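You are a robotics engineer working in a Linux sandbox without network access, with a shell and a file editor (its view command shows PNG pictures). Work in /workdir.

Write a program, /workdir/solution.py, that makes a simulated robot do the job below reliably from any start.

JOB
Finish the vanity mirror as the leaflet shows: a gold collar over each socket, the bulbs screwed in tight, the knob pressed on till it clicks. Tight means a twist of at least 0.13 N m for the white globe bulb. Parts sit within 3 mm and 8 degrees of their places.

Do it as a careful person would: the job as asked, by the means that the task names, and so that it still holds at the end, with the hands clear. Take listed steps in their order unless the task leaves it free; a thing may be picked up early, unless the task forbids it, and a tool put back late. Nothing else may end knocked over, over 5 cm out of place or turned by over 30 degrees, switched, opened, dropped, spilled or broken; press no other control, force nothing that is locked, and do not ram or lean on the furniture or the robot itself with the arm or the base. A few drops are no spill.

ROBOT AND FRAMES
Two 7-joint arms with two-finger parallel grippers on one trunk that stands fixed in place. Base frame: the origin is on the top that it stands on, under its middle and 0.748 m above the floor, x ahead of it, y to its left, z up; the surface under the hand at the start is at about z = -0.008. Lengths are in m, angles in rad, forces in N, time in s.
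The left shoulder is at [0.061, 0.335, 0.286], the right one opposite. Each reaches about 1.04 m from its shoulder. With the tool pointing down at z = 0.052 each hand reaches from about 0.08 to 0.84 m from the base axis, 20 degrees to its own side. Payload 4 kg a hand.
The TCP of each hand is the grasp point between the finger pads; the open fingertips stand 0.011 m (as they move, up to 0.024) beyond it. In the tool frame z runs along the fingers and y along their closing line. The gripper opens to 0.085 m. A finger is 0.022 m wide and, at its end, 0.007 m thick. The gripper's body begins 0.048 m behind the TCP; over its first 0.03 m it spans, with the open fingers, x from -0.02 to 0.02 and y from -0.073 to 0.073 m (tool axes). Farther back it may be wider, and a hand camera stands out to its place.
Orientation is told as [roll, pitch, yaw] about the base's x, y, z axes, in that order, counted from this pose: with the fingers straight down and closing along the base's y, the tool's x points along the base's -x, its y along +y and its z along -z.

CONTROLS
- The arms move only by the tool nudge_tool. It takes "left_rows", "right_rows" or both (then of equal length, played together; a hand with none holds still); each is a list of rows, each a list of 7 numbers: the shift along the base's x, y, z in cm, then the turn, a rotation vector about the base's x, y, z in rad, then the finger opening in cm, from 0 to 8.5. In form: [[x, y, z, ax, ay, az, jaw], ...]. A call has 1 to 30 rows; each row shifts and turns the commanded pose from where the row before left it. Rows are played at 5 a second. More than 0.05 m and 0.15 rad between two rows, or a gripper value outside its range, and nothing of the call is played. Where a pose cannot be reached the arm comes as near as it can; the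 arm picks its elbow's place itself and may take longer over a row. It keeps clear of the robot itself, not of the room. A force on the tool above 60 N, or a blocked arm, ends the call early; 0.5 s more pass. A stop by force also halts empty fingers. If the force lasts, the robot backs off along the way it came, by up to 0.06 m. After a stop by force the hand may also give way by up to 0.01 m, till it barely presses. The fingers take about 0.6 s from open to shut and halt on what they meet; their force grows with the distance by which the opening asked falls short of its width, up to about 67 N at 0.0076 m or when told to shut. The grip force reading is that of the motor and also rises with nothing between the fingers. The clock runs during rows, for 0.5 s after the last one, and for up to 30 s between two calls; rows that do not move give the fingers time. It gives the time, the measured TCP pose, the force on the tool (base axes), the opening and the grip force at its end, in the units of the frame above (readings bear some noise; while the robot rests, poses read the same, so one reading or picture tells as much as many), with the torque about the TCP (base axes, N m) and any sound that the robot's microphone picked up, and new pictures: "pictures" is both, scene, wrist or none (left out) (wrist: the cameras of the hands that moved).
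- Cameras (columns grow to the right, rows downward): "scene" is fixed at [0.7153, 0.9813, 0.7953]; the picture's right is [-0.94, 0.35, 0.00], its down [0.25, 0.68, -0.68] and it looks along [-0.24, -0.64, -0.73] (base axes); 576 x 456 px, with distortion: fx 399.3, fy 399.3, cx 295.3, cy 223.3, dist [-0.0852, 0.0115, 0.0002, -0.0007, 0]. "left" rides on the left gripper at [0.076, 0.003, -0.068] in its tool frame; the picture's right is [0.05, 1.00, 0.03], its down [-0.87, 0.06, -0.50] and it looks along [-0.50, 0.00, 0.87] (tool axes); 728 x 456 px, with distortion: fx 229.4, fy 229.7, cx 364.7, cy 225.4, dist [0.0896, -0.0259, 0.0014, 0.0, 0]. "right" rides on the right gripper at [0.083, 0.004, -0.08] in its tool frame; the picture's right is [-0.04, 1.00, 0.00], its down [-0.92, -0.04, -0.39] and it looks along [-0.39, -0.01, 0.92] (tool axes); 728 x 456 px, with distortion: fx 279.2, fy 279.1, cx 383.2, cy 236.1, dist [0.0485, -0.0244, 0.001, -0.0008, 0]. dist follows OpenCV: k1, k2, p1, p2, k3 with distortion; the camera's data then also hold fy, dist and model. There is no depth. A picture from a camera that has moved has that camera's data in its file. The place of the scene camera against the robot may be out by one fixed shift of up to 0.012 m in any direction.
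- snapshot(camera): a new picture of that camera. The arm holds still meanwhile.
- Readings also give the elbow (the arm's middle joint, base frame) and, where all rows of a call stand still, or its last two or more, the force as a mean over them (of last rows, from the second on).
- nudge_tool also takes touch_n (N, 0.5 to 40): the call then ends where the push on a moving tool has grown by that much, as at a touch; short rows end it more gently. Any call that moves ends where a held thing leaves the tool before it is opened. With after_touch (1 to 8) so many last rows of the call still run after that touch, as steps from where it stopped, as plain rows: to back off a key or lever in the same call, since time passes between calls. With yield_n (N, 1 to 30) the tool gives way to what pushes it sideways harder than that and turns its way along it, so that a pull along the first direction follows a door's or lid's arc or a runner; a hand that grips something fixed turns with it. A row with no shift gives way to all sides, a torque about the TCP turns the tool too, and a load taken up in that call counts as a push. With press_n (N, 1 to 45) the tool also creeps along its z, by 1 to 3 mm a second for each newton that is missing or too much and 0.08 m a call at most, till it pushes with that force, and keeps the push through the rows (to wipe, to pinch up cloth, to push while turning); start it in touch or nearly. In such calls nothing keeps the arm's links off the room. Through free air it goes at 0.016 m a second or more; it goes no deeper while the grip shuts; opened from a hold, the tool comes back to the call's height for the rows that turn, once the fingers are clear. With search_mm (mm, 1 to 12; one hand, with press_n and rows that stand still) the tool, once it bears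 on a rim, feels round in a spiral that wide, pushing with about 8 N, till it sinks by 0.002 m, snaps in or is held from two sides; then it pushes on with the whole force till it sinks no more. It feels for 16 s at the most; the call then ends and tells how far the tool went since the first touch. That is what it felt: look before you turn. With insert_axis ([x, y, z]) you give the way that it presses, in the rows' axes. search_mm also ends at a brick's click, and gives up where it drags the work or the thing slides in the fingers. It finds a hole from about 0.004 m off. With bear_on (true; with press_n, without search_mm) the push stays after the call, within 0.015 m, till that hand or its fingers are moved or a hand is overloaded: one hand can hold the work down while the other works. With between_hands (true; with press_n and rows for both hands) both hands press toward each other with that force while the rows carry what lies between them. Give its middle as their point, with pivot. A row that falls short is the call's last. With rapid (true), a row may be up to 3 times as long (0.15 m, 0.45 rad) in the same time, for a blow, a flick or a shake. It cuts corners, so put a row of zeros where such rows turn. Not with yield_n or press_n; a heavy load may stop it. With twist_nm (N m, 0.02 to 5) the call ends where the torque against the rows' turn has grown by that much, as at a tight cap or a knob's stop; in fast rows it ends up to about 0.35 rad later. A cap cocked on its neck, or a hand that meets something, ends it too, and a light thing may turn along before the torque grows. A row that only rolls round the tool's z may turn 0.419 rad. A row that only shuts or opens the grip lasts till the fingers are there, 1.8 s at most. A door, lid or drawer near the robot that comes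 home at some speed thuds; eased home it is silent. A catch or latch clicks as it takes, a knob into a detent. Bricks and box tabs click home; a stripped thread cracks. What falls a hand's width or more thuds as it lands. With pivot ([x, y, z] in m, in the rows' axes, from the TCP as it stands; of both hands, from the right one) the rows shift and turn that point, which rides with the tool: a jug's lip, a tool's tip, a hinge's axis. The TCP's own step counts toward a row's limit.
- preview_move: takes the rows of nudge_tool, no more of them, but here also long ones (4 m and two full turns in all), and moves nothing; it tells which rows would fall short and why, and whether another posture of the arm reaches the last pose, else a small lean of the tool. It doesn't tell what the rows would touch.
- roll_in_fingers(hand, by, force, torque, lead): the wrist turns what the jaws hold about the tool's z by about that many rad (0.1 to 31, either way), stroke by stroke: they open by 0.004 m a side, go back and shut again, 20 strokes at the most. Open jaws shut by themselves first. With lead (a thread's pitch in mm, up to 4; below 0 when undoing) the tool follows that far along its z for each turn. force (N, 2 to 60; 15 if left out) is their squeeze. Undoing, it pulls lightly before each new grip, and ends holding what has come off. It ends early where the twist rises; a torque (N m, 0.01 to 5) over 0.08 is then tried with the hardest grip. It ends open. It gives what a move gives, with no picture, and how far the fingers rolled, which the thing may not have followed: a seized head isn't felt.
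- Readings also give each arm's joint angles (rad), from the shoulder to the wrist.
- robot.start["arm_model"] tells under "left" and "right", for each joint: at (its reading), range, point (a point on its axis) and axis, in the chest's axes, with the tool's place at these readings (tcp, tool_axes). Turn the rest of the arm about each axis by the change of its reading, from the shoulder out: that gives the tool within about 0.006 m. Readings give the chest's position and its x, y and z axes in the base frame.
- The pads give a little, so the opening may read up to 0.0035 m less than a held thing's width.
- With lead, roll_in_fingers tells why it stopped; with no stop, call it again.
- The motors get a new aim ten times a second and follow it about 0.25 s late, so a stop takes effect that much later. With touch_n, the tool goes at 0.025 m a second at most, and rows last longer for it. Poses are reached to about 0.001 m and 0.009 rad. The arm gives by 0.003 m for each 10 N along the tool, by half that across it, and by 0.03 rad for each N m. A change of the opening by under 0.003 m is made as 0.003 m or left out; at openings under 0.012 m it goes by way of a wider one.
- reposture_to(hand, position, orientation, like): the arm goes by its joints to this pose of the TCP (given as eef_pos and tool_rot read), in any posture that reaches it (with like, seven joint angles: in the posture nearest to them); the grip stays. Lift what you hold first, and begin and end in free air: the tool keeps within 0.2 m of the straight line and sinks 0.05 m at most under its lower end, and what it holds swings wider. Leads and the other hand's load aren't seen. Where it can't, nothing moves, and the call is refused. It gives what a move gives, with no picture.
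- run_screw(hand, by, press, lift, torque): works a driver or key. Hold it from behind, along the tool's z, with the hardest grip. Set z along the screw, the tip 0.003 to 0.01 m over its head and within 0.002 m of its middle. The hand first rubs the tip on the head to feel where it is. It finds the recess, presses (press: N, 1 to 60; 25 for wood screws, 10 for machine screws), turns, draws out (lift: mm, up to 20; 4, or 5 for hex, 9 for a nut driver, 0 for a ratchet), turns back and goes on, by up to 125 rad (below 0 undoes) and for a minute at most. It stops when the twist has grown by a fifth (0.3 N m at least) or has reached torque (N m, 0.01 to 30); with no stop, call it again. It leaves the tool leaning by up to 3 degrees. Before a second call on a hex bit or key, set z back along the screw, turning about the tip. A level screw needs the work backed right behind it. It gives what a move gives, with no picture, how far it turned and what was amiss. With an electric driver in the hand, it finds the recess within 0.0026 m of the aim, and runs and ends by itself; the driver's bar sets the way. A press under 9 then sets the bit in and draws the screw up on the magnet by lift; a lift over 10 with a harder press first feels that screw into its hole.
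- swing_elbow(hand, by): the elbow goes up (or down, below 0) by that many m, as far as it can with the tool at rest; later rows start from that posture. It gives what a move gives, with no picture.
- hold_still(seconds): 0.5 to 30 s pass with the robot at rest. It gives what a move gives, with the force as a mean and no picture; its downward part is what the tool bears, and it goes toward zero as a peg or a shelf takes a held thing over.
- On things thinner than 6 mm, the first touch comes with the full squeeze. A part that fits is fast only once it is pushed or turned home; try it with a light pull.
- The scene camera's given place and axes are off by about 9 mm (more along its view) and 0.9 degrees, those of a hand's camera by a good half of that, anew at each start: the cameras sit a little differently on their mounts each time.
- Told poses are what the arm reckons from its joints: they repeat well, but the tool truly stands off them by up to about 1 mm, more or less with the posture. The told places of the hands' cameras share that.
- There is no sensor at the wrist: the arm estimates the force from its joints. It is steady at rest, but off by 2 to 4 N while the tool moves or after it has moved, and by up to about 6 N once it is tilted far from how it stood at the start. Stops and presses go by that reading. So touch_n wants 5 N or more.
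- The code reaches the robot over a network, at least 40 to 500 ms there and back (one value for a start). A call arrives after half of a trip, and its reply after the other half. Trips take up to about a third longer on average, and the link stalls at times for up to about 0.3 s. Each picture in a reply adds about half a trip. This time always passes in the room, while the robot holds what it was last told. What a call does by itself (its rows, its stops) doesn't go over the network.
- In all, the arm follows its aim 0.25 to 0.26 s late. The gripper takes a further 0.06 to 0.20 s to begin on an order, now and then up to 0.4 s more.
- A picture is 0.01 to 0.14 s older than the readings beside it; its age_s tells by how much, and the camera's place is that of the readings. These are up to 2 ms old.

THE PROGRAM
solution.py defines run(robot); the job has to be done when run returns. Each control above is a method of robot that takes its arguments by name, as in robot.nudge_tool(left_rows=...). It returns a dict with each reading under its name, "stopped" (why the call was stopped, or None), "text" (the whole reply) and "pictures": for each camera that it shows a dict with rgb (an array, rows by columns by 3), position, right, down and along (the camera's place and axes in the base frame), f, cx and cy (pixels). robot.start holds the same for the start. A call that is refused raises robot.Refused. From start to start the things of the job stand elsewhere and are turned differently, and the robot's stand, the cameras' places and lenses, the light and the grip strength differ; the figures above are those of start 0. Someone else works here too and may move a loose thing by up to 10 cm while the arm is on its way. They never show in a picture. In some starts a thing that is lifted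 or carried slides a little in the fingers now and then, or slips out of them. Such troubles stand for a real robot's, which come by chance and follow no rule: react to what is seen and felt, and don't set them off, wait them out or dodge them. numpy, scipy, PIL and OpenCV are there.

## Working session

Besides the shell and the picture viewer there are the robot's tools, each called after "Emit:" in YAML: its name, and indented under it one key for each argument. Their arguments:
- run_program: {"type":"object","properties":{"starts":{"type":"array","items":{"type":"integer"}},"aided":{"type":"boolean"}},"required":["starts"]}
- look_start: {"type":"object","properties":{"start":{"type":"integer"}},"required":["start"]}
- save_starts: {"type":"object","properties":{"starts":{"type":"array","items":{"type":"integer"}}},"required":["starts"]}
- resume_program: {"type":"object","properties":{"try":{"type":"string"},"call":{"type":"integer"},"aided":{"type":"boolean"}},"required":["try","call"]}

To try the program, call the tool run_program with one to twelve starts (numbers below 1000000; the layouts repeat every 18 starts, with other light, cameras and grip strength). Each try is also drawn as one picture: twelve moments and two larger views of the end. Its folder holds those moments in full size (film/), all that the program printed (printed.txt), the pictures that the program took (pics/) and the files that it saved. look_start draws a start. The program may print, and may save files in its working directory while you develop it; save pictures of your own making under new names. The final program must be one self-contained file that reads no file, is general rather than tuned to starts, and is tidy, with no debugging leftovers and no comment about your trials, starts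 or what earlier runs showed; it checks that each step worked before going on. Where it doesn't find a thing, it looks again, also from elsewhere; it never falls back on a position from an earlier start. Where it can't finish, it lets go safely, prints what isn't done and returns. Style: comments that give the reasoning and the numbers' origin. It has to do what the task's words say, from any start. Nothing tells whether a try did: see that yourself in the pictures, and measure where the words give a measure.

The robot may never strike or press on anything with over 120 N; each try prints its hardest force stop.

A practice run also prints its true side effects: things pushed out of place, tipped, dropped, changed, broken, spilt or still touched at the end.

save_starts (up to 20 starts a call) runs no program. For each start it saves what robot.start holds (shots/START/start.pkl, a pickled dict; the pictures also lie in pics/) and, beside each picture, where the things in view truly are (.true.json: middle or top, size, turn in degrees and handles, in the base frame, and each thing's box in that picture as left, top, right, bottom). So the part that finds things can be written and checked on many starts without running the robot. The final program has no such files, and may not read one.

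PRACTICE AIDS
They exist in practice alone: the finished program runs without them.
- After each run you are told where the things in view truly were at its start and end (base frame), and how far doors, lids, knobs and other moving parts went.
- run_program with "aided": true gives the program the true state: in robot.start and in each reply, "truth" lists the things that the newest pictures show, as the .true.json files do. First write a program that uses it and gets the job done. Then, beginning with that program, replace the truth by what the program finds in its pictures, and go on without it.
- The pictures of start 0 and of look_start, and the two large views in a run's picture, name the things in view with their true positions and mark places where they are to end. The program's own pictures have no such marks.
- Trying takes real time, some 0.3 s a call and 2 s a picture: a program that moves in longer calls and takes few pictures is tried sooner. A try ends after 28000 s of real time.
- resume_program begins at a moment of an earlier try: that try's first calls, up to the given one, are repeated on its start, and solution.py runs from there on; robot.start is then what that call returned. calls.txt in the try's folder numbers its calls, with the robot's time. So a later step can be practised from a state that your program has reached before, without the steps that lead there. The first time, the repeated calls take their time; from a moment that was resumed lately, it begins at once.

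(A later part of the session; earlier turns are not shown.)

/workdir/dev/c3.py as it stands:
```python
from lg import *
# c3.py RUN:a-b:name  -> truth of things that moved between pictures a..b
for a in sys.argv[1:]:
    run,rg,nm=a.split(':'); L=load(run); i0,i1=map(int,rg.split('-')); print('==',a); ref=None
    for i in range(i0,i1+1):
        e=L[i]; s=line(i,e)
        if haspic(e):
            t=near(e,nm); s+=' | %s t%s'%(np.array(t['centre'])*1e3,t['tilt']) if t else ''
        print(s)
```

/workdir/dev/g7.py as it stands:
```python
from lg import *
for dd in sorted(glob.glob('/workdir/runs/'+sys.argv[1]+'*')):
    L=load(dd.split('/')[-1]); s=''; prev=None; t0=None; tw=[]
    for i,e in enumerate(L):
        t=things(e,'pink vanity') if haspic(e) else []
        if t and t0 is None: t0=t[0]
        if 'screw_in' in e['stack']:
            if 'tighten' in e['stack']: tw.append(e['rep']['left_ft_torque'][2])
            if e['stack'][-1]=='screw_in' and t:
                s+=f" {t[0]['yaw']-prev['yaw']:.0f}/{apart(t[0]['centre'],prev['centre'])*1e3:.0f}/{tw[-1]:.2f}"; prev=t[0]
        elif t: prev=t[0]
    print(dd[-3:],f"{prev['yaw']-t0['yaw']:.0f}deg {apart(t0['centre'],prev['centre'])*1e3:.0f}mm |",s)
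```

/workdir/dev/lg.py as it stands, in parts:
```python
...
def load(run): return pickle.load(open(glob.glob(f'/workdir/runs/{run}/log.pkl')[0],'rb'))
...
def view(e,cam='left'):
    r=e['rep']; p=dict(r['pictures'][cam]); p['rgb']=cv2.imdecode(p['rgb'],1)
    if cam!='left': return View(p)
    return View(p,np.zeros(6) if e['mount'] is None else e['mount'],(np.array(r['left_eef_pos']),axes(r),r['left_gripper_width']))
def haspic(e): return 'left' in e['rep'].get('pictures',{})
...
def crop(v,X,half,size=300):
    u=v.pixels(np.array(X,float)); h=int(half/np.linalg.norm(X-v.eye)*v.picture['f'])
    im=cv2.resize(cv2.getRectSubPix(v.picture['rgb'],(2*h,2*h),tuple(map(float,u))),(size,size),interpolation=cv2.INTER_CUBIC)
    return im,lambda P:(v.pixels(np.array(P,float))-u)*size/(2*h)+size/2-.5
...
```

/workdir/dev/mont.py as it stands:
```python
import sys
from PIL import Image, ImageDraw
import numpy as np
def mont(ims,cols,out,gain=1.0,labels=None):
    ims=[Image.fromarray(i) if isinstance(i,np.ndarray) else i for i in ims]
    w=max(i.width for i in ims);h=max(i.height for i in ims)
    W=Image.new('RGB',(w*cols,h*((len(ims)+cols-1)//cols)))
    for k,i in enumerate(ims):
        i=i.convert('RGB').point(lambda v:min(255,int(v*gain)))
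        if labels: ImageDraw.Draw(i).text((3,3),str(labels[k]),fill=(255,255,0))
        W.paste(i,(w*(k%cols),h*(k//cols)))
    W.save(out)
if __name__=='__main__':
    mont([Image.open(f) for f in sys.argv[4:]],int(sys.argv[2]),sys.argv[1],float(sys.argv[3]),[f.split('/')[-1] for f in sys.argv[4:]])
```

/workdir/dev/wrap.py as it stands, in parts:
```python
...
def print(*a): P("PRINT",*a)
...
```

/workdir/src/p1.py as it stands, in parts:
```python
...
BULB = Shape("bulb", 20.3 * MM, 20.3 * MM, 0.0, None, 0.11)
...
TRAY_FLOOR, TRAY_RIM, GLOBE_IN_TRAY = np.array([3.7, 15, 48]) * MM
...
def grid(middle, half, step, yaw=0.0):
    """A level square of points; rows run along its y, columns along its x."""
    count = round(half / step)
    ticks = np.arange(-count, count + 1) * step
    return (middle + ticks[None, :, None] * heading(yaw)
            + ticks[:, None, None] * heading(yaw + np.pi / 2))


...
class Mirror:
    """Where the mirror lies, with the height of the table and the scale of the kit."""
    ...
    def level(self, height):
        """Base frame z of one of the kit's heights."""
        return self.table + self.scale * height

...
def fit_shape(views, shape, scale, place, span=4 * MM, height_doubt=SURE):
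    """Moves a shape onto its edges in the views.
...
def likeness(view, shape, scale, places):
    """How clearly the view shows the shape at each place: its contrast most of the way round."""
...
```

Emit:
run_program:
  starts: [134,143,144,145,146,147,148,149,150,151]
  aided: true

```text
start 134: the program ran to its end; ended at 1162 s after 504 calls; force stops 0; side effects: none; picture: runs/024_start134/film.png
truly, at the start (base frame, m): pink vanity mirror middle [0.562, 0.433, 0.018], turned -136.0 degrees; gold bulb collar middle [0.646, 0.688, 0.007], turned -152.0 degrees; gold bulb collar middle [0.71, 0.645, 0.007], turned 138.0 degrees; gold bulb collar middle [0.752, 0.596, 0.007], turned 133.0 degrees; gold bulb collar middle [0.623, 0.645, 0.007], turned 52.0 degrees; gold bulb collar middle [0.653, 0.603, 0.007], turned -43.0 degrees; gold bulb collar middle [0.704, 0.578, 0.007], turned 39.0 degrees; white globe bulb middle [0.32, 0.411, 0.032], turned -138.0 degrees; white globe bulb middle [0.378, 0.353, 0.032], turned -24.0 degrees; white globe bulb middle [0.435, 0.295, 0.032], turned 116.0 degrees; white globe bulb middle [0.272, 0.363, 0.032], turned 92.0 degrees; white globe bulb middle [0.33, 0.305, 0.032], turned -14.0 degrees; white globe bulb middle [0.388, 0.247, 0.032], turned -156.0 degrees; black dimmer knob middle [0.556, 0.733, 0.007], turned 163.0 degrees; blue collar tray middle [0.654, 0.655, 0.001], turned -130.0 degrees; grey bulb tray middle [0.354, 0.329, 0.006], turned -135.0 degrees
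truly, at the end (base frame, m): pink vanity mirror middle [0.567, 0.436, 0.018], turned -136.0 degrees; gold bulb collar middle [0.582, 0.57, 0.031], turned 4.0 degrees; gold bulb collar middle [0.551, 0.301, 0.031], turned 178.0 degrees; gold bulb collar middle [0.432, 0.427, 0.031], turned 148.0 degrees; gold bulb collar middle [0.642, 0.507, 0.031], turned 22.0 degrees; gold bulb collar middle [0.702, 0.444, 0.031], turned -59.0 degrees; gold bulb collar middle [0.491, 0.364, 0.031], turned 49.0 degrees; white globe bulb middle [0.431, 0.427, 0.057], turned 53.0 degrees; white globe bulb middle [0.702, 0.444, 0.057], turned 142.0 degrees; white globe bulb middle [0.582, 0.57, 0.057], turned 91.0 degrees; white globe bulb middle [0.551, 0.301, 0.057], turned -177.0 degrees; white globe bulb middle [0.491, 0.364, 0.057], turned -88.0 degrees; white globe bulb middle [0.642, 0.507, 0.057], turned 165.0 degrees; black dimmer knob middle [0.502, 0.504, 0.034], turned -17.0 degrees; vanity mirror leaflet middle [0.742, 0.253, 0.132], turned -134.0 degrees; grey bulb tray middle [0.354, 0.329, 0.006], turned -135.0 degrees

start 143: the program ran to its end; ended at 1213 s after 551 calls; force stops 0; side effects: none; picture: runs/024_start143/film.png
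truly, at the start (base frame, m): pink vanity mirror middle [0.535, 0.457, 0.013], turned -126.0 degrees; gold bulb collar middle [0.659, 0.676, 0.002], turned -35.0 degrees; gold bulb collar middle [0.708, 0.637, 0.002], turned 68.0 degrees; gold bulb collar middle [0.757, 0.592, 0.002], turned -9.0 degrees; gold bulb collar middle [0.616, 0.614, 0.002], turned -107.0 degrees; gold bulb collar middle [0.684, 0.591, 0.002], turned 72.0 degrees; gold bulb collar middle [0.743, 0.548, 0.002], turned -167.0 degrees; white globe bulb middle [0.334, 0.379, 0.025], turned 41.0 degrees; white globe bulb middle [0.397, 0.338, 0.025], turned -52.0 degrees; white globe bulb middle [0.46, 0.298, 0.025], turned 138.0 degrees; white globe bulb middle [0.301, 0.327, 0.025], turned 37.0 degrees; white globe bulb middle [0.364, 0.286, 0.025], turned -165.0 degrees; white globe bulb middle [0.427, 0.246, 0.025], turned -61.0 degrees; black dimmer knob middle [0.6, 0.696, 0.003], turned -20.0 degrees; grey bulb tray middle [0.38, 0.312, 0.001], turned -123.0 degrees; blue collar tray middle [0.686, 0.618, -0.003], turned -126.0 degrees
truly, at the end (base frame, m): pink vanity mirror middle [0.539, 0.457, 0.013], turned -126.0 degrees; gold bulb collar middle [0.659, 0.487, 0.025], turned -81.0 degrees; gold bulb collar middle [0.595, 0.535, 0.025], turned 33.0 degrees; gold bulb collar middle [0.418, 0.427, 0.025], turned -23.0 degrees; gold bulb collar middle [0.531, 0.582, 0.025], turned 117.0 degrees; gold bulb collar middle [0.483, 0.38, 0.025], turned 101.0 degrees; gold bulb collar middle [0.547, 0.334, 0.025], turned -127.0 degrees; white globe bulb middle [0.595, 0.534, 0.048], turned 133.0 degrees; white globe bulb middle [0.659, 0.487, 0.048], turned -138.0 degrees; white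 globe bulb middle [0.531, 0.582, 0.048], turned -124.0 degrees; white globe bulb middle [0.546, 0.333, 0.048], turned -165.0 degrees; white globe bulb middle [0.482, 0.38, 0.048], turned -156.0 degrees; white globe bulb middle [0.418, 0.428, 0.048], turned -153.0 degrees; black dimmer knob middle [0.469, 0.509, 0.027], turned 4.0 degrees; vanity mirror leaflet middle [0.813, 0.354, 0.123], turned -138.0 degrees; grey bulb tray middle [0.38, 0.312, 0.001], turned -123.0 degrees

start 144: the program ran to its end; ended at 1198 s after 479 calls; force stops 0; side effects: none; picture: runs/024_start144/film.png
truly, at the start (base frame, m): pink vanity mirror middle [0.544, 0.443, 0.015], turned -136.0 degrees; gold bulb collar middle [0.658, 0.675, 0.004], turned -64.0 degrees; gold bulb collar middle [0.724, 0.599, 0.004], turned 96.0 degrees; gold bulb collar middle [0.757, 0.564, 0.004], turned -8.0 degrees; gold bulb collar middle [0.642, 0.622, 0.004], turned 139.0 degrees; gold bulb collar middle [0.675, 0.584, 0.004], turned 72.0 degrees; gold bulb collar middle [0.716, 0.529, 0.004], turned -154.0 degrees; white globe bulb middle [0.316, 0.368, 0.028], turned 157.0 degrees; white globe bulb middle [0.362, 0.304, 0.028], turned 79.0 degrees; white globe bulb middle [0.409, 0.241, 0.028], turned 38.0 degrees; white globe bulb middle [0.264, 0.329, 0.028], turned -88.0 degrees; white globe bulb middle [0.31, 0.266, 0.028], turned 144.0 degrees; white globe bulb middle [0.356, 0.202, 0.028], turned -105.0 degrees; black dimmer knob middle [0.601, 0.666, 0.004], turned 90.0 degrees; grey bulb tray middle [0.336, 0.285, 0.003], turned -144.0 degrees; purple pyjama t-shirt middle [0.259, 0.057, 0.022], its own corners (two of the hem, then the upper outer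 ends) [[0.28, -0.053, -0.002], [0.153, 0.042, -0.002], [0.203, 0.032, 0.011], [0.334, 0.024, -0.003]], the middle of its top edge [0.219, 0.124, -0.002], 21% lying open
truly, at the end (base frame, m): pink vanity mirror middle [0.555, 0.443, 0.015], turned -143.0 degrees; gold bulb collar middle [0.476, 0.383, 0.028], turned -32.0 degrees; gold bulb collar middle [0.585, 0.569, 0.028], turned -105.0 degrees; gold bulb collar middle [0.526, 0.316, 0.028], turned 26.0 degrees; gold bulb collar middle [0.635, 0.503, 0.028], turned 94.0 degrees; gold bulb collar middle [0.685, 0.436, 0.028], turned 52.0 degrees; gold bulb collar middle [0.426, 0.449, 0.028], turned -47.0 degrees; white globe bulb middle [0.425, 0.449, 0.052], turned 140.0 degrees; white globe bulb middle [0.635, 0.503, 0.052], turned -156.0 degrees; white globe bulb middle [0.585, 0.57, 0.052], turned 161.0 degrees; white globe bulb middle [0.526, 0.316, 0.052], turned -178.0 degrees; white globe bulb middle [0.475, 0.382, 0.052], turned -130.0 degrees; white globe bulb middle [0.685, 0.437, 0.052], turned -117.0 degrees; black dimmer knob middle [0.501, 0.515, 0.03], turned -37.0 degrees; purple pyjama t-shirt middle [0.259, 0.057, 0.022], its own corners (two of the hem, then the upper outer ends) [[0.28, -0.053, -0.002], [0.153, 0.042, -0.002], [0.203, 0.032, 0.011], [0.334, 0.024, -0.003]], the middle of its top edge [0.219, 0.124, -0.002], 21% lying open; white laundry basket middle [0.246, 0.044, 0.023], turned -46.0 degrees

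start 145: the program ran to its end; ended at 1042 s after 465 calls; force stops 0; side effects: none; picture: runs/024_start145/film.png
truly, at the start (base frame, m): pink vanity mirror middle [0.489, 0.549, 0.012], turned -126.0 degrees; gold bulb collar middle [0.641, 0.771, 0.002], turned -60.0 degrees; gold bulb collar middle [0.677, 0.735, 0.002], turned 104.0 degrees; gold bulb collar middle [0.737, 0.692, 0.002], turned 67.0 degrees; gold bulb collar middle [0.593, 0.725, 0.002], turned -76.0 degrees; gold bulb collar middle [0.651, 0.675, 0.002], turned -55.0 degrees; gold bulb collar middle [0.69, 0.64, 0.002], turned 38.0 degrees; white globe bulb middle [0.272, 0.451, 0.026], turned 69.0 degrees; white globe bulb middle [0.338, 0.411, 0.026], turned 28.0 degrees; white globe bulb middle [0.405, 0.372, 0.026], turned -41.0 degrees; white globe bulb middle [0.239, 0.396, 0.026], turned 85.0 degrees; white globe bulb middle [0.306, 0.356, 0.026], turned -154.0 degrees; white globe bulb middle [0.373, 0.317, 0.026], turned 40.0 degrees; black dimmer knob middle [0.582, 0.786, 0.002], turned 102.0 degrees; grey bulb tray middle [0.322, 0.384, 0.001], turned -121.0 degrees; blue collar tray middle [0.65, 0.737, -0.004], turned -131.0 degrees
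truly, at the end (base frame, m): pink vanity mirror middle [0.491, 0.549, 0.012], turned -126.0 degrees; gold bulb collar middle [0.615, 0.58, 0.025], turned 115.0 degrees; gold bulb collar middle [0.483, 0.678, 0.025], turned -61.0 degrees; gold bulb collar middle [0.432, 0.469, 0.025], turned 96.0 degrees; gold bulb collar middle [0.366, 0.518, 0.025], turned -106.0 degrees; gold bulb collar middle [0.549, 0.629, 0.025], turned 145.0 degrees; gold bulb collar middle [0.499, 0.421, 0.025], turned 79.0 degrees; white globe bulb middle [0.616, 0.581, 0.049], turned 155.0 degrees; white globe bulb middle [0.549, 0.629, 0.049], turned -131.0 degrees; white globe bulb middle [0.483, 0.678, 0.049], turned -135.0 degrees; white globe bulb middle [0.499, 0.421, 0.049], turned 66.0 degrees; white globe bulb middle [0.366, 0.518, 0.049], turned -82.0 degrees; white globe bulb middle [0.433, 0.47, 0.049], turned -144.0 degrees; black dimmer knob middle [0.419, 0.602, 0.028], turned -20.0 degrees; grey bulb tray middle [0.322, 0.384, 0.001], turned -121.0 degrees; blue collar tray middle [0.65, 0.737, -0.004], turned -131.0 degrees

start 146: the program ran to its end; ended at 1799 s after 627 calls; force stops 0; side effects: none; picture: runs/024_start146/film.png
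truly, at the start (base frame, m): pink vanity mirror middle [0.538, 0.468, 0.022], turned -133.0 degrees; gold bulb collar middle [0.595, 0.751, 0.011], turned 81.0 degrees; gold bulb collar middle [0.659, 0.712, 0.011], turned -93.0 degrees; gold bulb collar middle [0.723, 0.647, 0.011], turned -41.0 degrees; gold bulb collar middle [0.556, 0.7, 0.011], turned 103.0 degrees; gold bulb collar middle [0.61, 0.646, 0.011], turned 122.0 degrees; gold bulb collar middle [0.685, 0.604, 0.011], turned 121.0 degrees; white globe bulb middle [0.28, 0.416, 0.036], turned 127.0 degrees; white globe bulb middle [0.342, 0.366, 0.036], turned -130.0 degrees; white globe bulb middle [0.405, 0.315, 0.036], turned 28.0 degrees; white globe bulb middle [0.238, 0.365, 0.036], turned -40.0 degrees; white globe bulb middle [0.301, 0.314, 0.036], turned -128.0 degrees; white globe bulb middle [0.363, 0.263, 0.036], turned -49.0 degrees; black dimmer knob middle [0.527, 0.753, 0.011], turned -62.0 degrees; purple pyjama t-shirt middle [0.272, 0.079, 0.029], its own corners (two of the hem, then the upper outer ends) [[0.306, -0.027, 0.005], [0.168, 0.05, 0.005], [0.219, 0.047, 0.018], [0.35, 0.057, 0.004]], the middle of its top edge [0.223, 0.141, 0.004], 22% lying open; white laundry basket middle [0.26, 0.064, 0.029], turned -38.0 degrees
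truly, at the end (base frame, m): pink vanity mirror middle [0.542, 0.472, 0.022], turned -140.0 degrees; gold bulb collar middle [0.566, 0.605, 0.035], turned -55.0 degrees; gold bulb collar middle [0.464, 0.405, 0.035], turned -100.0 degrees; gold bulb collar middle [0.621, 0.539, 0.035], turned -109.0 degrees; gold bulb collar middle [0.676, 0.474, 0.035], turned 71.0 degrees; gold bulb collar middle [0.408, 0.471, 0.035], turned -125.0 degrees; gold bulb collar middle [0.519, 0.34, 0.035], turned -81.0 degrees; white globe bulb middle [0.676, 0.473, 0.061], turned 102.0 degrees; white globe bulb middle [0.621, 0.538, 0.061], turned 8.0 degrees; white globe bulb middle [0.565, 0.604, 0.061], turned 164.0 degrees; white globe bulb middle [0.238, 0.365, 0.036], turned -40.0 degrees; white globe bulb middle [0.464, 0.405, 0.061], turned -37.0 degrees; white globe bulb middle [0.408, 0.471, 0.061], turned -67.0 degrees; black dimmer knob middle [0.482, 0.543, 0.038], turned 128.0 degrees; purple pyjama t-shirt middle [0.272, 0.079, 0.029], its own corners (two of the hem, then the upper outer ends) [[0.306, -0.027, 0.005], [0.168, 0.05, 0.005], [0.219, 0.047, 0.018], [0.35, 0.057, 0.004]], the middle of its top edge [0.223, 0.141, 0.004], 22% lying open; white laundry basket middle [0.26, 0.064, 0.029], turned -38.0 degrees

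start 147: the program ran to its end; ended at 1068 s after 507 calls; force stops 0; side effects: none; picture: runs/024_start147/film.png
truly, at the start (base frame, m): pink vanity mirror middle [0.573, 0.483, 0.015], turned -125.0 degrees; gold bulb collar middle [0.625, 0.763, 0.005], turned 13.0 degrees; gold bulb collar middle [0.676, 0.707, 0.005], turned -17.0 degrees; gold bulb collar middle [0.728, 0.701, 0.005], turned -167.0 degrees; gold bulb collar middle [0.587, 0.702, 0.005], turned -3.0 degrees; gold bulb collar middle [0.647, 0.665, 0.005], turned 74.0 degrees; gold bulb collar middle [0.708, 0.643, 0.005], turned -20.0 degrees; white globe bulb middle [0.39, 0.392, 0.028], turned -145.0 degrees; white globe bulb middle [0.44, 0.336, 0.028], turned -134.0 degrees; white globe bulb middle [0.49, 0.28, 0.028], turned -27.0 degrees; white globe bulb middle [0.344, 0.35, 0.028], turned 165.0 degrees; white globe bulb middle [0.394, 0.295, 0.028], turned -134.0 degrees; white globe bulb middle [0.444, 0.239, 0.028], turned -17.0 degrees; black dimmer knob middle [0.546, 0.734, 0.005], turned -157.0 degrees; purple pyjama t-shirt middle [0.309, 0.092, 0.024], its own corners (two of the hem, then the upper outer ends) [[0.344, -0.014, -0.001], [0.206, 0.064, 0.0], [0.257, 0.061, 0.013], [0.388, 0.07, -0.001]], the middle of its top edge [0.262, 0.155, -0.001], 21% lying open; white laundry basket middle [0.298, 0.078, 0.026], turned -39.0 degrees
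truly, at the end (base frame, m): pink vanity mirror middle [0.576, 0.483, 0.015], turned -125.0 degrees; gold bulb collar middle [0.587, 0.36, 0.027], turned 49.0 degrees; gold bulb collar middle [0.63, 0.561, 0.027], turned -107.0 degrees; gold bulb collar middle [0.457, 0.45, 0.027], turned 168.0 degrees; gold bulb collar middle [0.522, 0.405, 0.027], turned 2.0 degrees; gold bulb collar middle [0.696, 0.517, 0.027], turned 44.0 degrees; gold bulb collar middle [0.565, 0.606, 0.027], turned 171.0 degrees; white globe bulb middle [0.457, 0.45, 0.051], turned 8.0 degrees; white globe bulb middle [0.631, 0.562, 0.051], turned -161.0 degrees; white globe bulb middle [0.565, 0.607, 0.051], turned -123.0 degrees; white globe bulb middle [0.588, 0.359, 0.051], turned 178.0 degrees; white globe bulb middle [0.522, 0.405, 0.051], turned 90.0 degrees; white globe bulb middle [0.696, 0.517, 0.051], turned 106.0 degrees; black dimmer knob middle [0.506, 0.532, 0.03], turned 59.0 degrees; purple pyjama t-shirt middle [0.309, 0.092, 0.024], its own corners (two of the hem, then the upper outer ends) [[0.344, -0.014, -0.001], [0.206, 0.064, 0.0], [0.257, 0.061, 0.013], [0.388, 0.07, -0.001]], the middle of its top edge [0.262, 0.155, -0.001], 21% lying open; white laundry basket middle [0.298, 0.078, 0.026], turned -39.0 degrees

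start 148: the program ran to its end; ended at 1056 s after 454 calls; force stops 0; side effects: none; picture: runs/024_start148/film.png
truly, at the start (base frame, m): pink vanity mirror middle [0.494, 0.484, 0.015], turned -40.0 degrees; gold bulb collar middle [0.652, 0.704, 0.003], turned -40.0 degrees; gold bulb collar middle [0.667, 0.647, 0.003], turned 162.0 degrees; gold bulb collar middle [0.723, 0.619, 0.003], turned 82.0 degrees; gold bulb collar middle [0.569, 0.675, 0.003], turned 78.0 degrees; gold bulb collar middle [0.627, 0.609, 0.003], turned -53.0 degrees; gold bulb collar middle [0.696, 0.554, 0.003], turned -38.0 degrees; white globe bulb middle [0.348, 0.367, 0.029], turned 79.0 degrees; white globe bulb middle [0.407, 0.309, 0.029], turned 149.0 degrees; white globe bulb middle [0.467, 0.251, 0.029], turned 160.0 degrees; white globe bulb middle [0.3, 0.318, 0.029], turned 9.0 degrees; white globe bulb middle [0.359, 0.26, 0.029], turned -34.0 degrees; white globe bulb middle [0.419, 0.202, 0.029], turned 44.0 degrees; black dimmer knob middle [0.571, 0.727, 0.004], turned 14.0 degrees; purple pyjama t-shirt middle [0.268, 0.061, 0.021], its own corners (two of the hem, then the upper outer ends) [[0.3, -0.045, -0.003], [0.164, 0.035, -0.003], [0.215, 0.031, 0.01], [0.347, 0.037, -0.004]], the middle of its top edge [0.222, 0.125, -0.004], 22% lying open; blue collar tray middle [0.637, 0.661, -0.002], turned -134.0 degrees
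truly, at the end (base frame, m): pink vanity mirror middle [0.496, 0.484, 0.015], turned -43.0 degrees; gold bulb collar middle [0.479, 0.621, 0.029], turned -157.0 degrees; gold bulb collar middle [0.418, 0.556, 0.029], turned 69.0 degrees; gold bulb collar middle [0.633, 0.476, 0.029], turned 172.0 degrees; gold bulb collar middle [0.573, 0.412, 0.029], turned 161.0 degrees; gold bulb collar middle [0.513, 0.347, 0.029], turned -5.0 degrees; gold bulb collar middle [0.358, 0.491, 0.029], turned -85.0 degrees; white globe bulb middle [0.514, 0.347, 0.054], turned -176.0 degrees; white globe bulb middle [0.419, 0.556, 0.054], turned -106.0 degrees; white globe bulb middle [0.359, 0.491, 0.054], turned 170.0 degrees; white globe bulb middle [0.634, 0.476, 0.054], turned 121.0 degrees; white globe bulb middle [0.574, 0.412, 0.054], turned -77.0 degrees; white globe bulb middle [0.479, 0.62, 0.054], turned -50.0 degrees; black dimmer knob middle [0.431, 0.414, 0.031], turned -99.0 degrees; purple pyjama t-shirt middle [0.268, 0.061, 0.021], its own corners (two of the hem, then the upper outer ends) [[0.3, -0.045, -0.003], [0.164, 0.035, -0.003], [0.215, 0.031, 0.01], [0.347, 0.037, -0.004]], the middle of its top edge [0.222, 0.125, -0.004], 22% lying open; white laundry basket middle [0.256, 0.047, 0.019], turned -40.0 degrees

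start 149: the program ran to its end; ended at 1285 s after 512 calls; force stops 0; side effects: none; picture: runs/024_start149/film.png
truly, at the start (base frame, m): pink vanity mirror middle [0.596, 0.449, 0.014], turned -136.0 degrees; gold bulb collar middle [0.696, 0.702, 0.003], turned -84.0 degrees; gold bulb collar middle [0.753, 0.663, 0.003], turned 134.0 degrees; gold bulb collar middle [0.804, 0.572, 0.003], turned 93.0 degrees; gold bulb collar middle [0.655, 0.668, 0.003], turned 42.0 degrees; gold bulb collar middle [0.728, 0.605, 0.003], turned 15.0 degrees; gold bulb collar middle [0.746, 0.547, 0.003], turned -142.0 degrees; white globe bulb middle [0.393, 0.377, 0.027], turned 37.0 degrees; white globe bulb middle [0.434, 0.31, 0.027], turned -168.0 degrees; white globe bulb middle [0.476, 0.243, 0.027], turned 117.0 degrees; white globe bulb middle [0.338, 0.342, 0.027], turned 150.0 degrees; white globe bulb middle [0.379, 0.276, 0.027], turned -23.0 degrees; white globe bulb middle [0.421, 0.209, 0.027], turned 32.0 degrees; black dimmer knob middle [0.636, 0.721, 0.003], turned -176.0 degrees; grey bulb tray middle [0.407, 0.293, 0.002], turned -148.0 degrees; purple pyjama t-shirt middle [0.3, 0.081, 0.021], its own corners (two of the hem, then the upper outer ends) [[0.323, -0.028, -0.003], [0.194, 0.064, -0.003], [0.244, 0.056, 0.01], [0.376, 0.05, -0.004]], the middle of its top edge [0.259, 0.148, -0.003], 21% lying open
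truly, at the end (base frame, m): pink vanity mirror middle [0.61, 0.449, 0.014], turned -137.0 degrees; gold bulb collar middle [0.48, 0.442, 0.027], turned -65.0 degrees; gold bulb collar middle [0.739, 0.457, 0.027], turned 53.0 degrees; gold bulb collar middle [0.682, 0.518, 0.027], turned -4.0 degrees; gold bulb collar middle [0.594, 0.32, 0.027], turned 80.0 degrees; gold bulb collar middle [0.537, 0.38, 0.027], turned 54.0 degrees; gold bulb collar middle [0.625, 0.579, 0.027], turned 92.0 degrees; white globe bulb middle [0.594, 0.32, 0.051], turned -29.0 degrees; white globe bulb middle [0.48, 0.442, 0.051], turned -124.0 degrees; white globe bulb middle [0.626, 0.579, 0.051], turned -66.0 degrees; white globe bulb middle [0.537, 0.381, 0.051], turned -62.0 degrees; white globe bulb middle [0.74, 0.457, 0.051], turned 15.0 degrees; white globe bulb middle [0.683, 0.518, 0.051], turned -90.0 degrees; black dimmer knob middle [0.548, 0.515, 0.029], turned 62.0 degrees; vanity mirror leaflet middle [0.845, 0.276, 0.127], turned -134.0 degrees; grey bulb tray middle [0.407, 0.292, 0.002], turned -148.0 degrees

start 150: the program ran to its end; ended at 1693 s after 731 calls; force stops 0; side effects: none; picture: runs/024_start150/film.png
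truly, at the start (base frame, m): pink vanity mirror middle [0.52, 0.417, 0.016], turned -132.0 degrees; gold bulb collar middle [0.687, 0.645, 0.005], turned -108.0 degrees; gold bulb collar middle [0.712, 0.598, 0.005], turned 174.0 degrees; gold bulb collar middle [0.763, 0.567, 0.005], turned 38.0 degrees; gold bulb collar middle [0.651, 0.607, 0.005], turned -87.0 degrees; gold bulb collar middle [0.684, 0.547, 0.005], turned -144.0 degrees; gold bulb collar middle [0.713, 0.504, 0.005], turned 9.0 degrees; white globe bulb middle [0.308, 0.332, 0.03], turned 57.0 degrees; white globe bulb middle [0.374, 0.283, 0.03], turned -112.0 degrees; white globe bulb middle [0.439, 0.233, 0.03], turned -176.0 degrees; white globe bulb middle [0.268, 0.278, 0.03], turned -88.0 degrees; white globe bulb middle [0.333, 0.229, 0.03], turned 120.0 degrees; white globe bulb middle [0.398, 0.18, 0.03], turned -98.0 degrees; black dimmer knob middle [0.608, 0.648, 0.006], turned -39.0 degrees; blue collar tray middle [0.685, 0.598, -0.001], turned -138.0 degrees; purple pyjama t-shirt middle [0.258, 0.046, 0.023], its own corners (two of the hem, then the upper outer ends) [[0.283, -0.063, -0.002], [0.152, 0.026, -0.002], [0.203, 0.019, 0.012], [0.334, 0.017, -0.002]], the middle of its top edge [0.215, 0.112, -0.002], 21% lying open
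truly, at the end (base frame, m): pink vanity mirror middle [0.527, 0.415, 0.016], turned -130.0 degrees; gold bulb collar middle [0.461, 0.335, 0.03], turned -86.0 degrees; gold bulb collar middle [0.527, 0.55, 0.03], turned 92.0 degrees; gold bulb collar middle [0.594, 0.495, 0.03], turned -114.0 degrees; gold bulb collar middle [0.661, 0.44, 0.03], turned -110.0 degrees; gold bulb collar middle [0.394, 0.39, 0.03], turned -10.0 degrees; gold bulb collar middle [0.527, 0.279, 0.03], turned 51.0 degrees; white globe bulb middle [0.594, 0.495, 0.055], turned 11.0 degrees; white globe bulb middle [0.394, 0.214, 0.039], turned 132.0 degrees; white globe bulb middle [0.527, 0.55, 0.055], turned 168.0 degrees; white globe bulb middle [0.661, 0.439, 0.055], turned 89.0 degrees; white globe bulb middle [0.461, 0.335, 0.055], turned 56.0 degrees; white globe bulb middle [0.394, 0.39, 0.055], turned 99.0 degrees; black dimmer knob middle [0.455, 0.475, 0.033], turned -152.0 degrees; purple pyjama t-shirt middle [0.258, 0.046, 0.023], its own corners (two of the hem, then the upper outer ends) [[0.283, -0.063, -0.002], [0.152, 0.026, -0.002], [0.203, 0.019, 0.012], [0.334, 0.017, -0.002]], the middle of its top edge [0.215, 0.112, -0.002], 21% lying open; white laundry basket middle [0.245, 0.032, 0.022], turned -43.0 degrees

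start 151: the program ran to its end; ended at 1019 s after 468 calls; force stops 0; side effects: none; picture: runs/024_start151/film.png
truly, at the start (base frame, m): pink vanity mirror middle [0.547, 0.488, 0.012], turned -124.0 degrees; gold bulb collar middle [0.604, 0.754, 0.002], turned 126.0 degrees; gold bulb collar middle [0.652, 0.714, 0.002], turned 89.0 degrees; gold bulb collar middle [0.735, 0.66, 0.002], turned 51.0 degrees; gold bulb collar middle [0.582, 0.707, 0.002], turned -129.0 degrees; gold bulb collar middle [0.62, 0.655, 0.002], turned 109.0 degrees; gold bulb collar middle [0.679, 0.633, 0.002], turned 57.0 degrees; white globe bulb middle [0.369, 0.349, 0.025], turned 32.0 degrees; white globe bulb middle [0.433, 0.309, 0.025], turned -162.0 degrees; white globe bulb middle [0.497, 0.269, 0.025], turned -8.0 degrees; white globe bulb middle [0.336, 0.297, 0.025], turned 150.0 degrees; white globe bulb middle [0.4, 0.257, 0.025], turned 7.0 degrees; white globe bulb middle [0.463, 0.217, 0.025], turned 58.0 degrees; black dimmer knob middle [0.553, 0.738, 0.002], turned -5.0 degrees; purple pyjama t-shirt middle [0.297, 0.066, 0.021], its own corners (two of the hem, then the upper outer ends) [[0.333, -0.039, -0.004], [0.194, 0.037, -0.004], [0.245, 0.035, 0.009], [0.376, 0.045, -0.004]], the middle of its top edge [0.249, 0.128, -0.004], 22% lying open; white laundry basket middle [0.286, 0.052, 0.023], turned -38.0 degrees
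truly, at the end (base frame, m): pink vanity mirror middle [0.552, 0.487, 0.012], turned -131.0 degrees; gold bulb collar middle [0.429, 0.467, 0.024], turned 94.0 degrees; gold bulb collar middle [0.488, 0.415, 0.024], turned -156.0 degrees; gold bulb collar middle [0.615, 0.558, 0.024], turned -41.0 degrees; gold bulb collar middle [0.548, 0.362, 0.024], turned -131.0 degrees; gold bulb collar middle [0.555, 0.611, 0.024], turned -33.0 degrees; gold bulb collar middle [0.675, 0.506, 0.024], turned 10.0 degrees; white globe bulb middle [0.675, 0.506, 0.048], turned -116.0 degrees; white globe bulb middle [0.615, 0.559, 0.048], turned -121.0 degrees; white globe bulb middle [0.555, 0.611, 0.048], turned -48.0 degrees; white globe bulb middle [0.488, 0.414, 0.048], turned 90.0 degrees; white globe bulb middle [0.428, 0.467, 0.048], turned -154.0 degrees; white globe bulb middle [0.548, 0.362, 0.048], turned 149.0 degrees; black dimmer knob middle [0.487, 0.544, 0.027], turned -133.0 degrees; purple pyjama t-shirt middle [0.297, 0.066, 0.021], its own corners (two of the hem, then the upper outer ends) [[0.333, -0.039, -0.004], [0.194, 0.037, -0.004], [0.245, 0.035, 0.009], [0.376, 0.045, -0.004]], the middle of its top edge [0.249, 0.128, -0.004], 22% lying open; white laundry basket middle [0.286, 0.052, 0.023], turned -38.0 degrees
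```

```bash
cd /workdir/dev; python3 sm.py 024 | cut -c1-150; python3 g7.py 024 | cut -d'|' -f1 | tr '\n' ';'
```

```text
== 024_start134 616 ok | threads 16.00 16.02 16.02 16.07 15.99 15.99 | snapF 30.1 | cpu 17
  
== 024_start143 616 ok | threads 20.82 20.83 20.80 20.82 20.80 20.82 | snapF -2.1 | cpu 23
   87 SETBACK ['pick', 'confirm'] the knob is not where it was seen
   55c-0.2x3 239b0.9r3
== 024_start144 616 ok | threads 19.16 19.16 19.13 19.13 19.40 19.14 | snapF 15.7 | cpu 17
   257b0.7r-2
== 024_start145 616 ok | threads 17.81 17.81 17.82 17.80 17.81 17.82 | snapF 26.0 | cpu 17
   112b-0.3r-4
== 024_start146 615 [('globe', 5)] | threads 19.28 19.26 19.26 19.24 19.27 | snapF 29.8 | cpu 131
   17 SETBACK ['pick', 'confirm'] the collar is not where it was seen
   86 SETBACK ['pick'] the collar had to be drawn out of a corner first
   477 SETBACK ['pick', 'inspect'] the bulb is not where it was seen
   514 SETBACK ['pick', 'inspect'] the bulb is not where it was seen
   551 SETBACK ['pick', 'inspect'] the bulb is not where it was seen
   588 SETBACK ['pick', 'inspect'] the bulb is not where it was seen
   625 SETBACK ['pick', 'inspect'] the bulb is not where it was seen
   627 PRINT Not done: only 5 of 6 bulbs screwed in tight.
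   32c2.2 292TILT5 404b-0.2r-2
== 024_start147 616 ok | threads 16.98 16.96 17.00 16.98 16.96 17.05 | snapF 29.6 | cpu 17
   66c-1.0x7 100k2.8x17 223b-0.4r9
== 024_start148 616 ok | threads 15.61 15.60 15.63 15.61 15.63 15.88 | snapF 11.2 | cpu 16
   22c0.2x5 216b-1.1r5
== 024_start149 616 ok | threads 18.36 18.37 18.39 18.36 18.36 18.37 | snapF 11.3 | cpu 29
   17 SETBACK ['pick', 'confirm'] the collar is not where it was seen
   223b1.4r-2
== 024_start150 616 [('globe', 5)] | threads 22.08 22.08 22.08 22.08 22.07 | snapF 15.5 | cpu 52
   51 SETBACK ['pick'] the collar had to be drawn out of a corner first
   438 SETBACK ['put_on', 'feel_in'] the bulb does not go on
   643 SETBACK ['put_on', 'feel_in'] the bulb is not held with its thread down
   663 SETBACK ['put_on', 'feel_in'] the bulb is not held with its thread down
   684 SETBACK ['put_on', 'feel_in'] the bulb is not held with its thread down
   705 SETBACK ['put_on', 'feel_in'] the bulb is not held with its thread down
   726 SETBACK ['put_on', 'feel_in'] the bulb is not held with its thread down
   731 PRINT Not done: only 5 of 6 bulbs screwed in tight.
   22c-0.1x5 113k1.5x5 141b2.1 525b2.5
== 024_start151 616 ok | threads 15.61 15.62 15.63 15.64 15.63 15.59 | snapF 18.2 | cpu 22
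   61 SETBACK ['pick', 'confirm'] the collar is not where it was seen
  
134 0deg 6mm ;143 0deg 4mm ;144 -7deg 11mm ;145 0deg 2mm ;146 -7deg 6mm ;147 0deg 3mm ;148 -3deg 2mm ;149 -1deg 14mm ;150 2deg 7mm ;151 -7deg 5mm ;
```

```bash
cd /workdir/dev; grep -E "next_part bulb" ../runs/024_start146/dbg.txt | tail -5; cat > g8.py <<'E'
from lg import *
np.set_printoptions(precision=2)
L=load('024_start146'); ims=[]; I=[i for i,e in enumerate(L) if haspic(e) and 'survey' in e['stack'] and i>400]
for i in I[:6]+I[18:24]+[476,513]:
    m=Mirror(*L[i]['mirror']); c=np.array([.238,.365,m.level(GLOBE_IN_TRAY)]); v=view(L[i]); s=likeness(v,BULB,m.scale,grid(c,.004,.002))
    if np.isnan(s).all(): continue
    p,sh=fit_shape([v],BULB,m.scale,c); print(i,'%.2f %.2f'%(np.nanmax(s),sh),(p-c)*1e3); ims.append(crop(v,c,.045,240)[0])
mont(ims,6,'/workdir/v/f9.png',1.2)
E
python3 g8.py; python3 c3.py 024_start150:307-328:globe 024_start150:435-443:globe | cut -c1-130
```

```text
476      next_part bulb -> [691.7 447.2  46.8] t=1254
513      next_part bulb -> [455.7 376.9  46.8] t=1387
550      next_part bulb -> [455.6 377.1  46.8] t=1520
587      next_part bulb -> [458.2 375.4  46.8] t=1652
624      next_part bulb -> [455.6 376.3  46.8] t=1784
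453 0.15 0.67 [ 1.03 -0.79 -0.  ]
454 0.09 0.58 [ 0.78 -0.32 -0.  ]
455 0.08 0.65 [ 0.29 -0.82 -0.  ]
456 0.09 0.69 [ 0.24 -1.67 -0.  ]
481 0.13 0.69 [ 0.59 -0.84 -0.  ]
482 0.08 0.65 [ 0.84 -1.17 -0.  ]
483 0.08 0.56 [ 0.   -1.25 -0.  ]
484 0.07 0.73 [-0.16 -1.42  0.  ]
513 0.07 0.83 [-0.64 -0.95  0.  ]
== 024_start150:307-328:globe
307 travel [349.4 322.5 168. ] y2.100 F[ 1.   0.1 -0.6] T0.09 w50.4 g0   | [374. 283.  30.] t0
308 travel [374.6 282.3  95. ] y2.005 F[0.4 0.3 0.2] T0.10 w50.4 g0   | [374. 283.  30.] t0
309 pick [374.7 282.5  90.2] y2.004 F[0.7 0.2 0.7] T0.12 w50.4 g0  
310 pick [374.7 283.   52.3] y2.004 F[0.7 0.4 0.2] T0.16 w50.4 g0  
311 pick [374.7 283.5  52.5] y2.004 F[0.8 0.5 0.2] T0.11 w40.0 g33  
312 line_up [375.2 283.4  77.3] y2.005 F[ 0.8 -0.1 -2.2] T0.01 w40.0 g32  
313 travel [650.9 438.3 138.6] y2.270 F[ 0.  -0.2 -0.2] T0.19 w40.0 g33   | [651. 439. 117.] t0
314 feel_in [655.  435.4  99.9] y2.269 F[ 1.  -0.4  0.3] T0.05 w40.0 g33  
315 feel_in [654.9 435.9  88.4] y2.271 F[1.2 0.1 1.3] T0.13 w40.0 g33 STOP 
316 feel_in [656.8 434.6  95.4] y2.269 F[ 0.9  0.8 -0.9] T0.07 w40.0 g33  
317 feel_in [656.4 435.5  88.4] y2.271 F[ 0.7 -0.3 -0.1] T0.09 w40.0 g33 STOP 
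318 feel_in [658.4 437.7  99.5] y2.264 F[0.3 0.2 1. ] T0.13 w40.0 g32  
319 feel_in [656.9 437.2  88.4] y2.264 F[ 0.  -0.8  0.2] T0.18 w40.0 g33 STOP 
320 feel_in [654.3 438.3  98.4] y2.264 F[0.1 0.2 1.2] T0.01 w40.0 g32  
321 feel_in [653.9 437.2  88.6] y2.269 F[-0.5 -0.2  0.4] T0.10 w40.0 g32 STOP 
322 feel_in [653.4 436.6  98.2] y2.271 F[ 0.7 -0.3  0.5] T0.11 w40.0 g33  
323 feel_in [652.8 435.8  88.4] y2.271 F[ 0.3 -0.5  0.3] T0.10 w40.0 g32 STOP 
324 feel_in [654.6 433.2  98.4] y2.271 F[-0.4  0.3 -0.3] T0.08 w40.0 g33  
325 feel_in [653.8 433.5  88.9] y2.269 F[-0.3 -0.4 -0.3] T0.21 w40.0 g33 STOP 
326 feel_in [657.4 433.2  98.2] y2.271 F[ 0.1  0.8 -0.7] T0.00 w40.0 g33  
327 feel_in [655.4 433.3  88.9] y2.269 F[-0.1  0.3 -0.5] T0.11 w40.0 g34 STOP 
328 feel_in [660.9 435.7  98.3] y2.271 F[0.1 0.4 1. ] T0.12 w40.0 g34  
== 024_start150:435-443:globe
435 feel_in [663.7 430.  100.3] y2.274 F[0.8 0.  0.1] T0.04 w39.2 g31 STOP 
436 feel_in [663.8 433.9 103.8] y2.265 F[ 0.8 -0.6 -0.7] T0.11 w39.2 g30  
437 feel_in [663.5 433.4  99.7] y2.265 F[ 0.5 -0.7  0.7] T0.23 w39.2 g30 STOP 
438 travel [373.7 282.3  78. ] y2.007 F[-0.5  0.  -0.3] T0.18 w39.2 g30  
439 put_back [374.1 282.7  75. ] y2.007 F[-0.8  0.5  0.6] T0.06 w39.2 g30 STOP 
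440 put_back [374.5 282.2  74.9] y2.009 F[-0.6  0.4  0.7] T0.11 w39.2 g30 STOP 
441 let_go [374.1 283.2  74.9] y2.009 F[-0.6  0.1  0.2] T0.12 w48.0 g0  
442 travel [373.2 282.3 200.5] y2.009 F[ 0.7  0.3 -0.4] T0.07 w48.0 g0  
443 rise [373.2 282.2 200.3] y2.009 F[ 0.7  0.3 -0.2] T0.09 w84.8 g0  
```

View /workdir/v/f9.png

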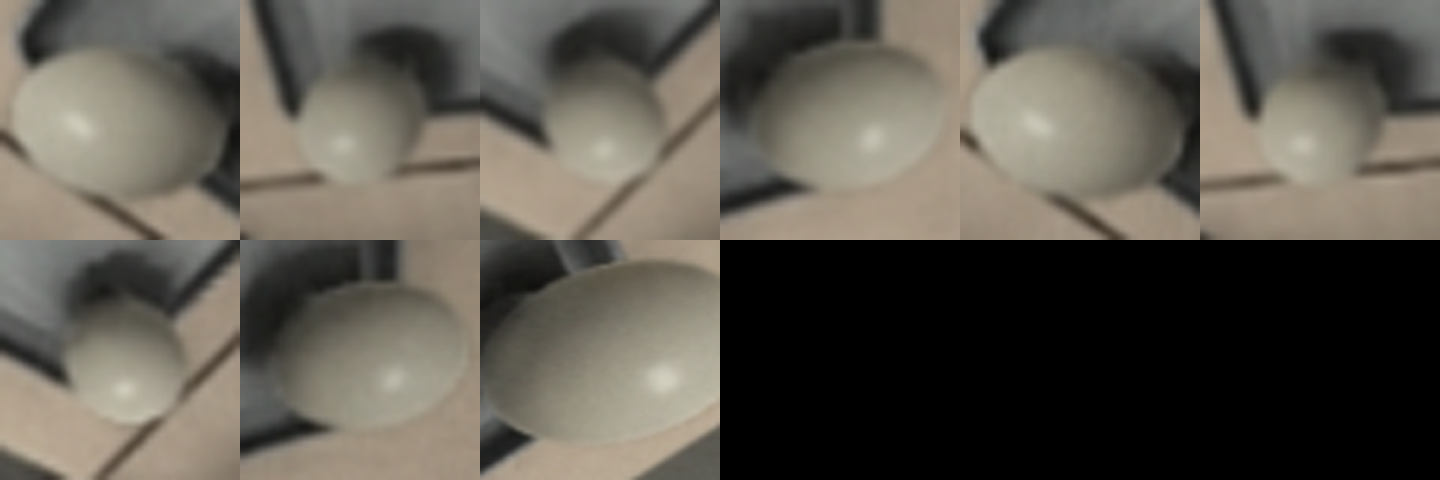

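```bash
cd /workdir/dev; grep -E "^(30[89]|31[0-4]) " ../runs/024_start150/dbg.txt | grep -vE "choose|plan_" | cut -c1-150; cat > g9.py <<'E'
from lg import *
import re
L=load('024_start150'); print(Mirror(*L[315]['mirror']))
print(' '.join('%.0f'%(L[i]['rep']['left_eef_pos'][2]*1e3) for i in range(315,438,2)))
print(' '.join('%.0f'%(L[i]['rep']['left_force'][2]) for i in range(316,438,2)))
# first-touch shortfall of bulbs against thread length, and height error of the grasp estimate
for d in sorted(glob.glob('/workdir/runs/02[34]*')):
    t=open(d+'/dbg.txt').read()
    print(d[-3:],re.findall(r'THREAD ([\d.]+)',t)[0],*['%.1f'%(float(x)*1e3) for x in re.findall(r'SHORT bulb (\S+)',t)],'| dz',*['%s%.1f'%(n,float(b)-float(a)) for n,a,b in re.findall(r'confirm (\w)\w+ \[.* ([\d.-]+) *\] V -> \[.* ([\d.-]+) *\]',t) if abs(float(a)-float(b))>.2])
E
python3 g9.py
```

```text
308      inspect bulb [372.4 284.7  42.9] -> ['V', '[374.3 282.9  42.9]', 'arr', '[]'] t=747
309      confirm bulb [374.3 282.9  42.9] V -> [374.5 283.2  42.9] t=750
312     pick bulb -> [0.2 0.  9.6] t=755
314      line_up bulb 2 [0.2 0.  9.6] 0.007677 -> [654.9 435.5  84.7] y-4.01 l0.00 r0.05 t=761
Mirror(x=np.float64(0.5201004975660475), y=np.float64(0.4156006905034882), table=np.float64(-0.006261436273890526), yaw=np.float64(3.9747241032715133), scale=np.float64(1.0236604312146425))
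88 88 88 89 88 89 89 90 90 90 90 90 90 90 91 93 93 92 95 93 96 100 100 100 100 100 100 100 100 100 100 100 98 100 97 98 96 98 100 100 100 100 100 100 100 100 100 100 100 100 100 100 100 100 100 100 100 98 100 97 100 100
-1 1 1 0 -0 -1 1 -3 -1 -3 1 1 -0 1 -0 -1 -1 0 -1 2 -0 -1 -1 -2 -2 -1 -1 0 -0 0 -0 -0 0 -0 -0 -1 -0 -1 -1 -1 -1 -0 -1 -1 -1 -2 -0 -1 -1 -0 -0 -1 -1 -0 -1 -1 -1 -1 -1 0 -1
133 15.61 -1.3 -1.1 -1.1 -1.2 -1.3 -1.4 | dz
134 15.96 -1.3 -1.0 -1.2 -0.5 -0.7 -1.4 | dz
135 17.85 0.1 0.8 0.2 0.6 0.2 0.0 | dz
136 21.07 1.4 1.7 2.1 1.3 1.1 1.8 | dz
137 17.59 -0.7 -0.8 -0.5 -1.0 -0.5 -0.6 | dz
138 21.11 0.8 1.0 0.5 1.7 1.5 1.7 | dz
139 21.96 1.6 1.6 1.7 1.7 2.5 2.0 | dz
140 18.42 0.2 0.0 0.2 0.2 -0.2 1.0 | dz
141 21.67 1.6 1.1 1.2 1.3 1.6 1.9 | dz
142 16.18 -1.0 -0.8 -1.1 -0.9 -0.5 -0.5 | dz
134 16.00 -1.3 -1.3 -0.6 -0.5 -0.9 -0.7 | dz
143 20.82 1.4 0.9 1.3 1.6 1.4 1.1 | dz
144 19.16 0.4 1.0 0.7 0.3 -0.1 0.1 | dz
145 17.81 -0.3 -0.3 -0.5 -0.3 -0.2 -0.6 | dz
146 19.28 -0.0 -0.1 0.6 0.3 -0.2 | dz c1.9
147 16.98 -0.8 -0.4 -0.1 0.0 -0.1 -0.3 | dz
148 15.61 -1.2 -1.6 -1.1 -1.4 -1.5 -1.0 | dz
149 18.36 0.5 1.4 0.8 0.0 -0.1 1.0 | dz
150 22.08 2.1 1.5 1.7 2.5 1.8 | dz b-6.8 b-7.6 b-8.3 b-7.8 b-8.2
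151 15.61 -1.4 -1.3 -1.4 -1.0 -1.0 -1.1 | dz
```

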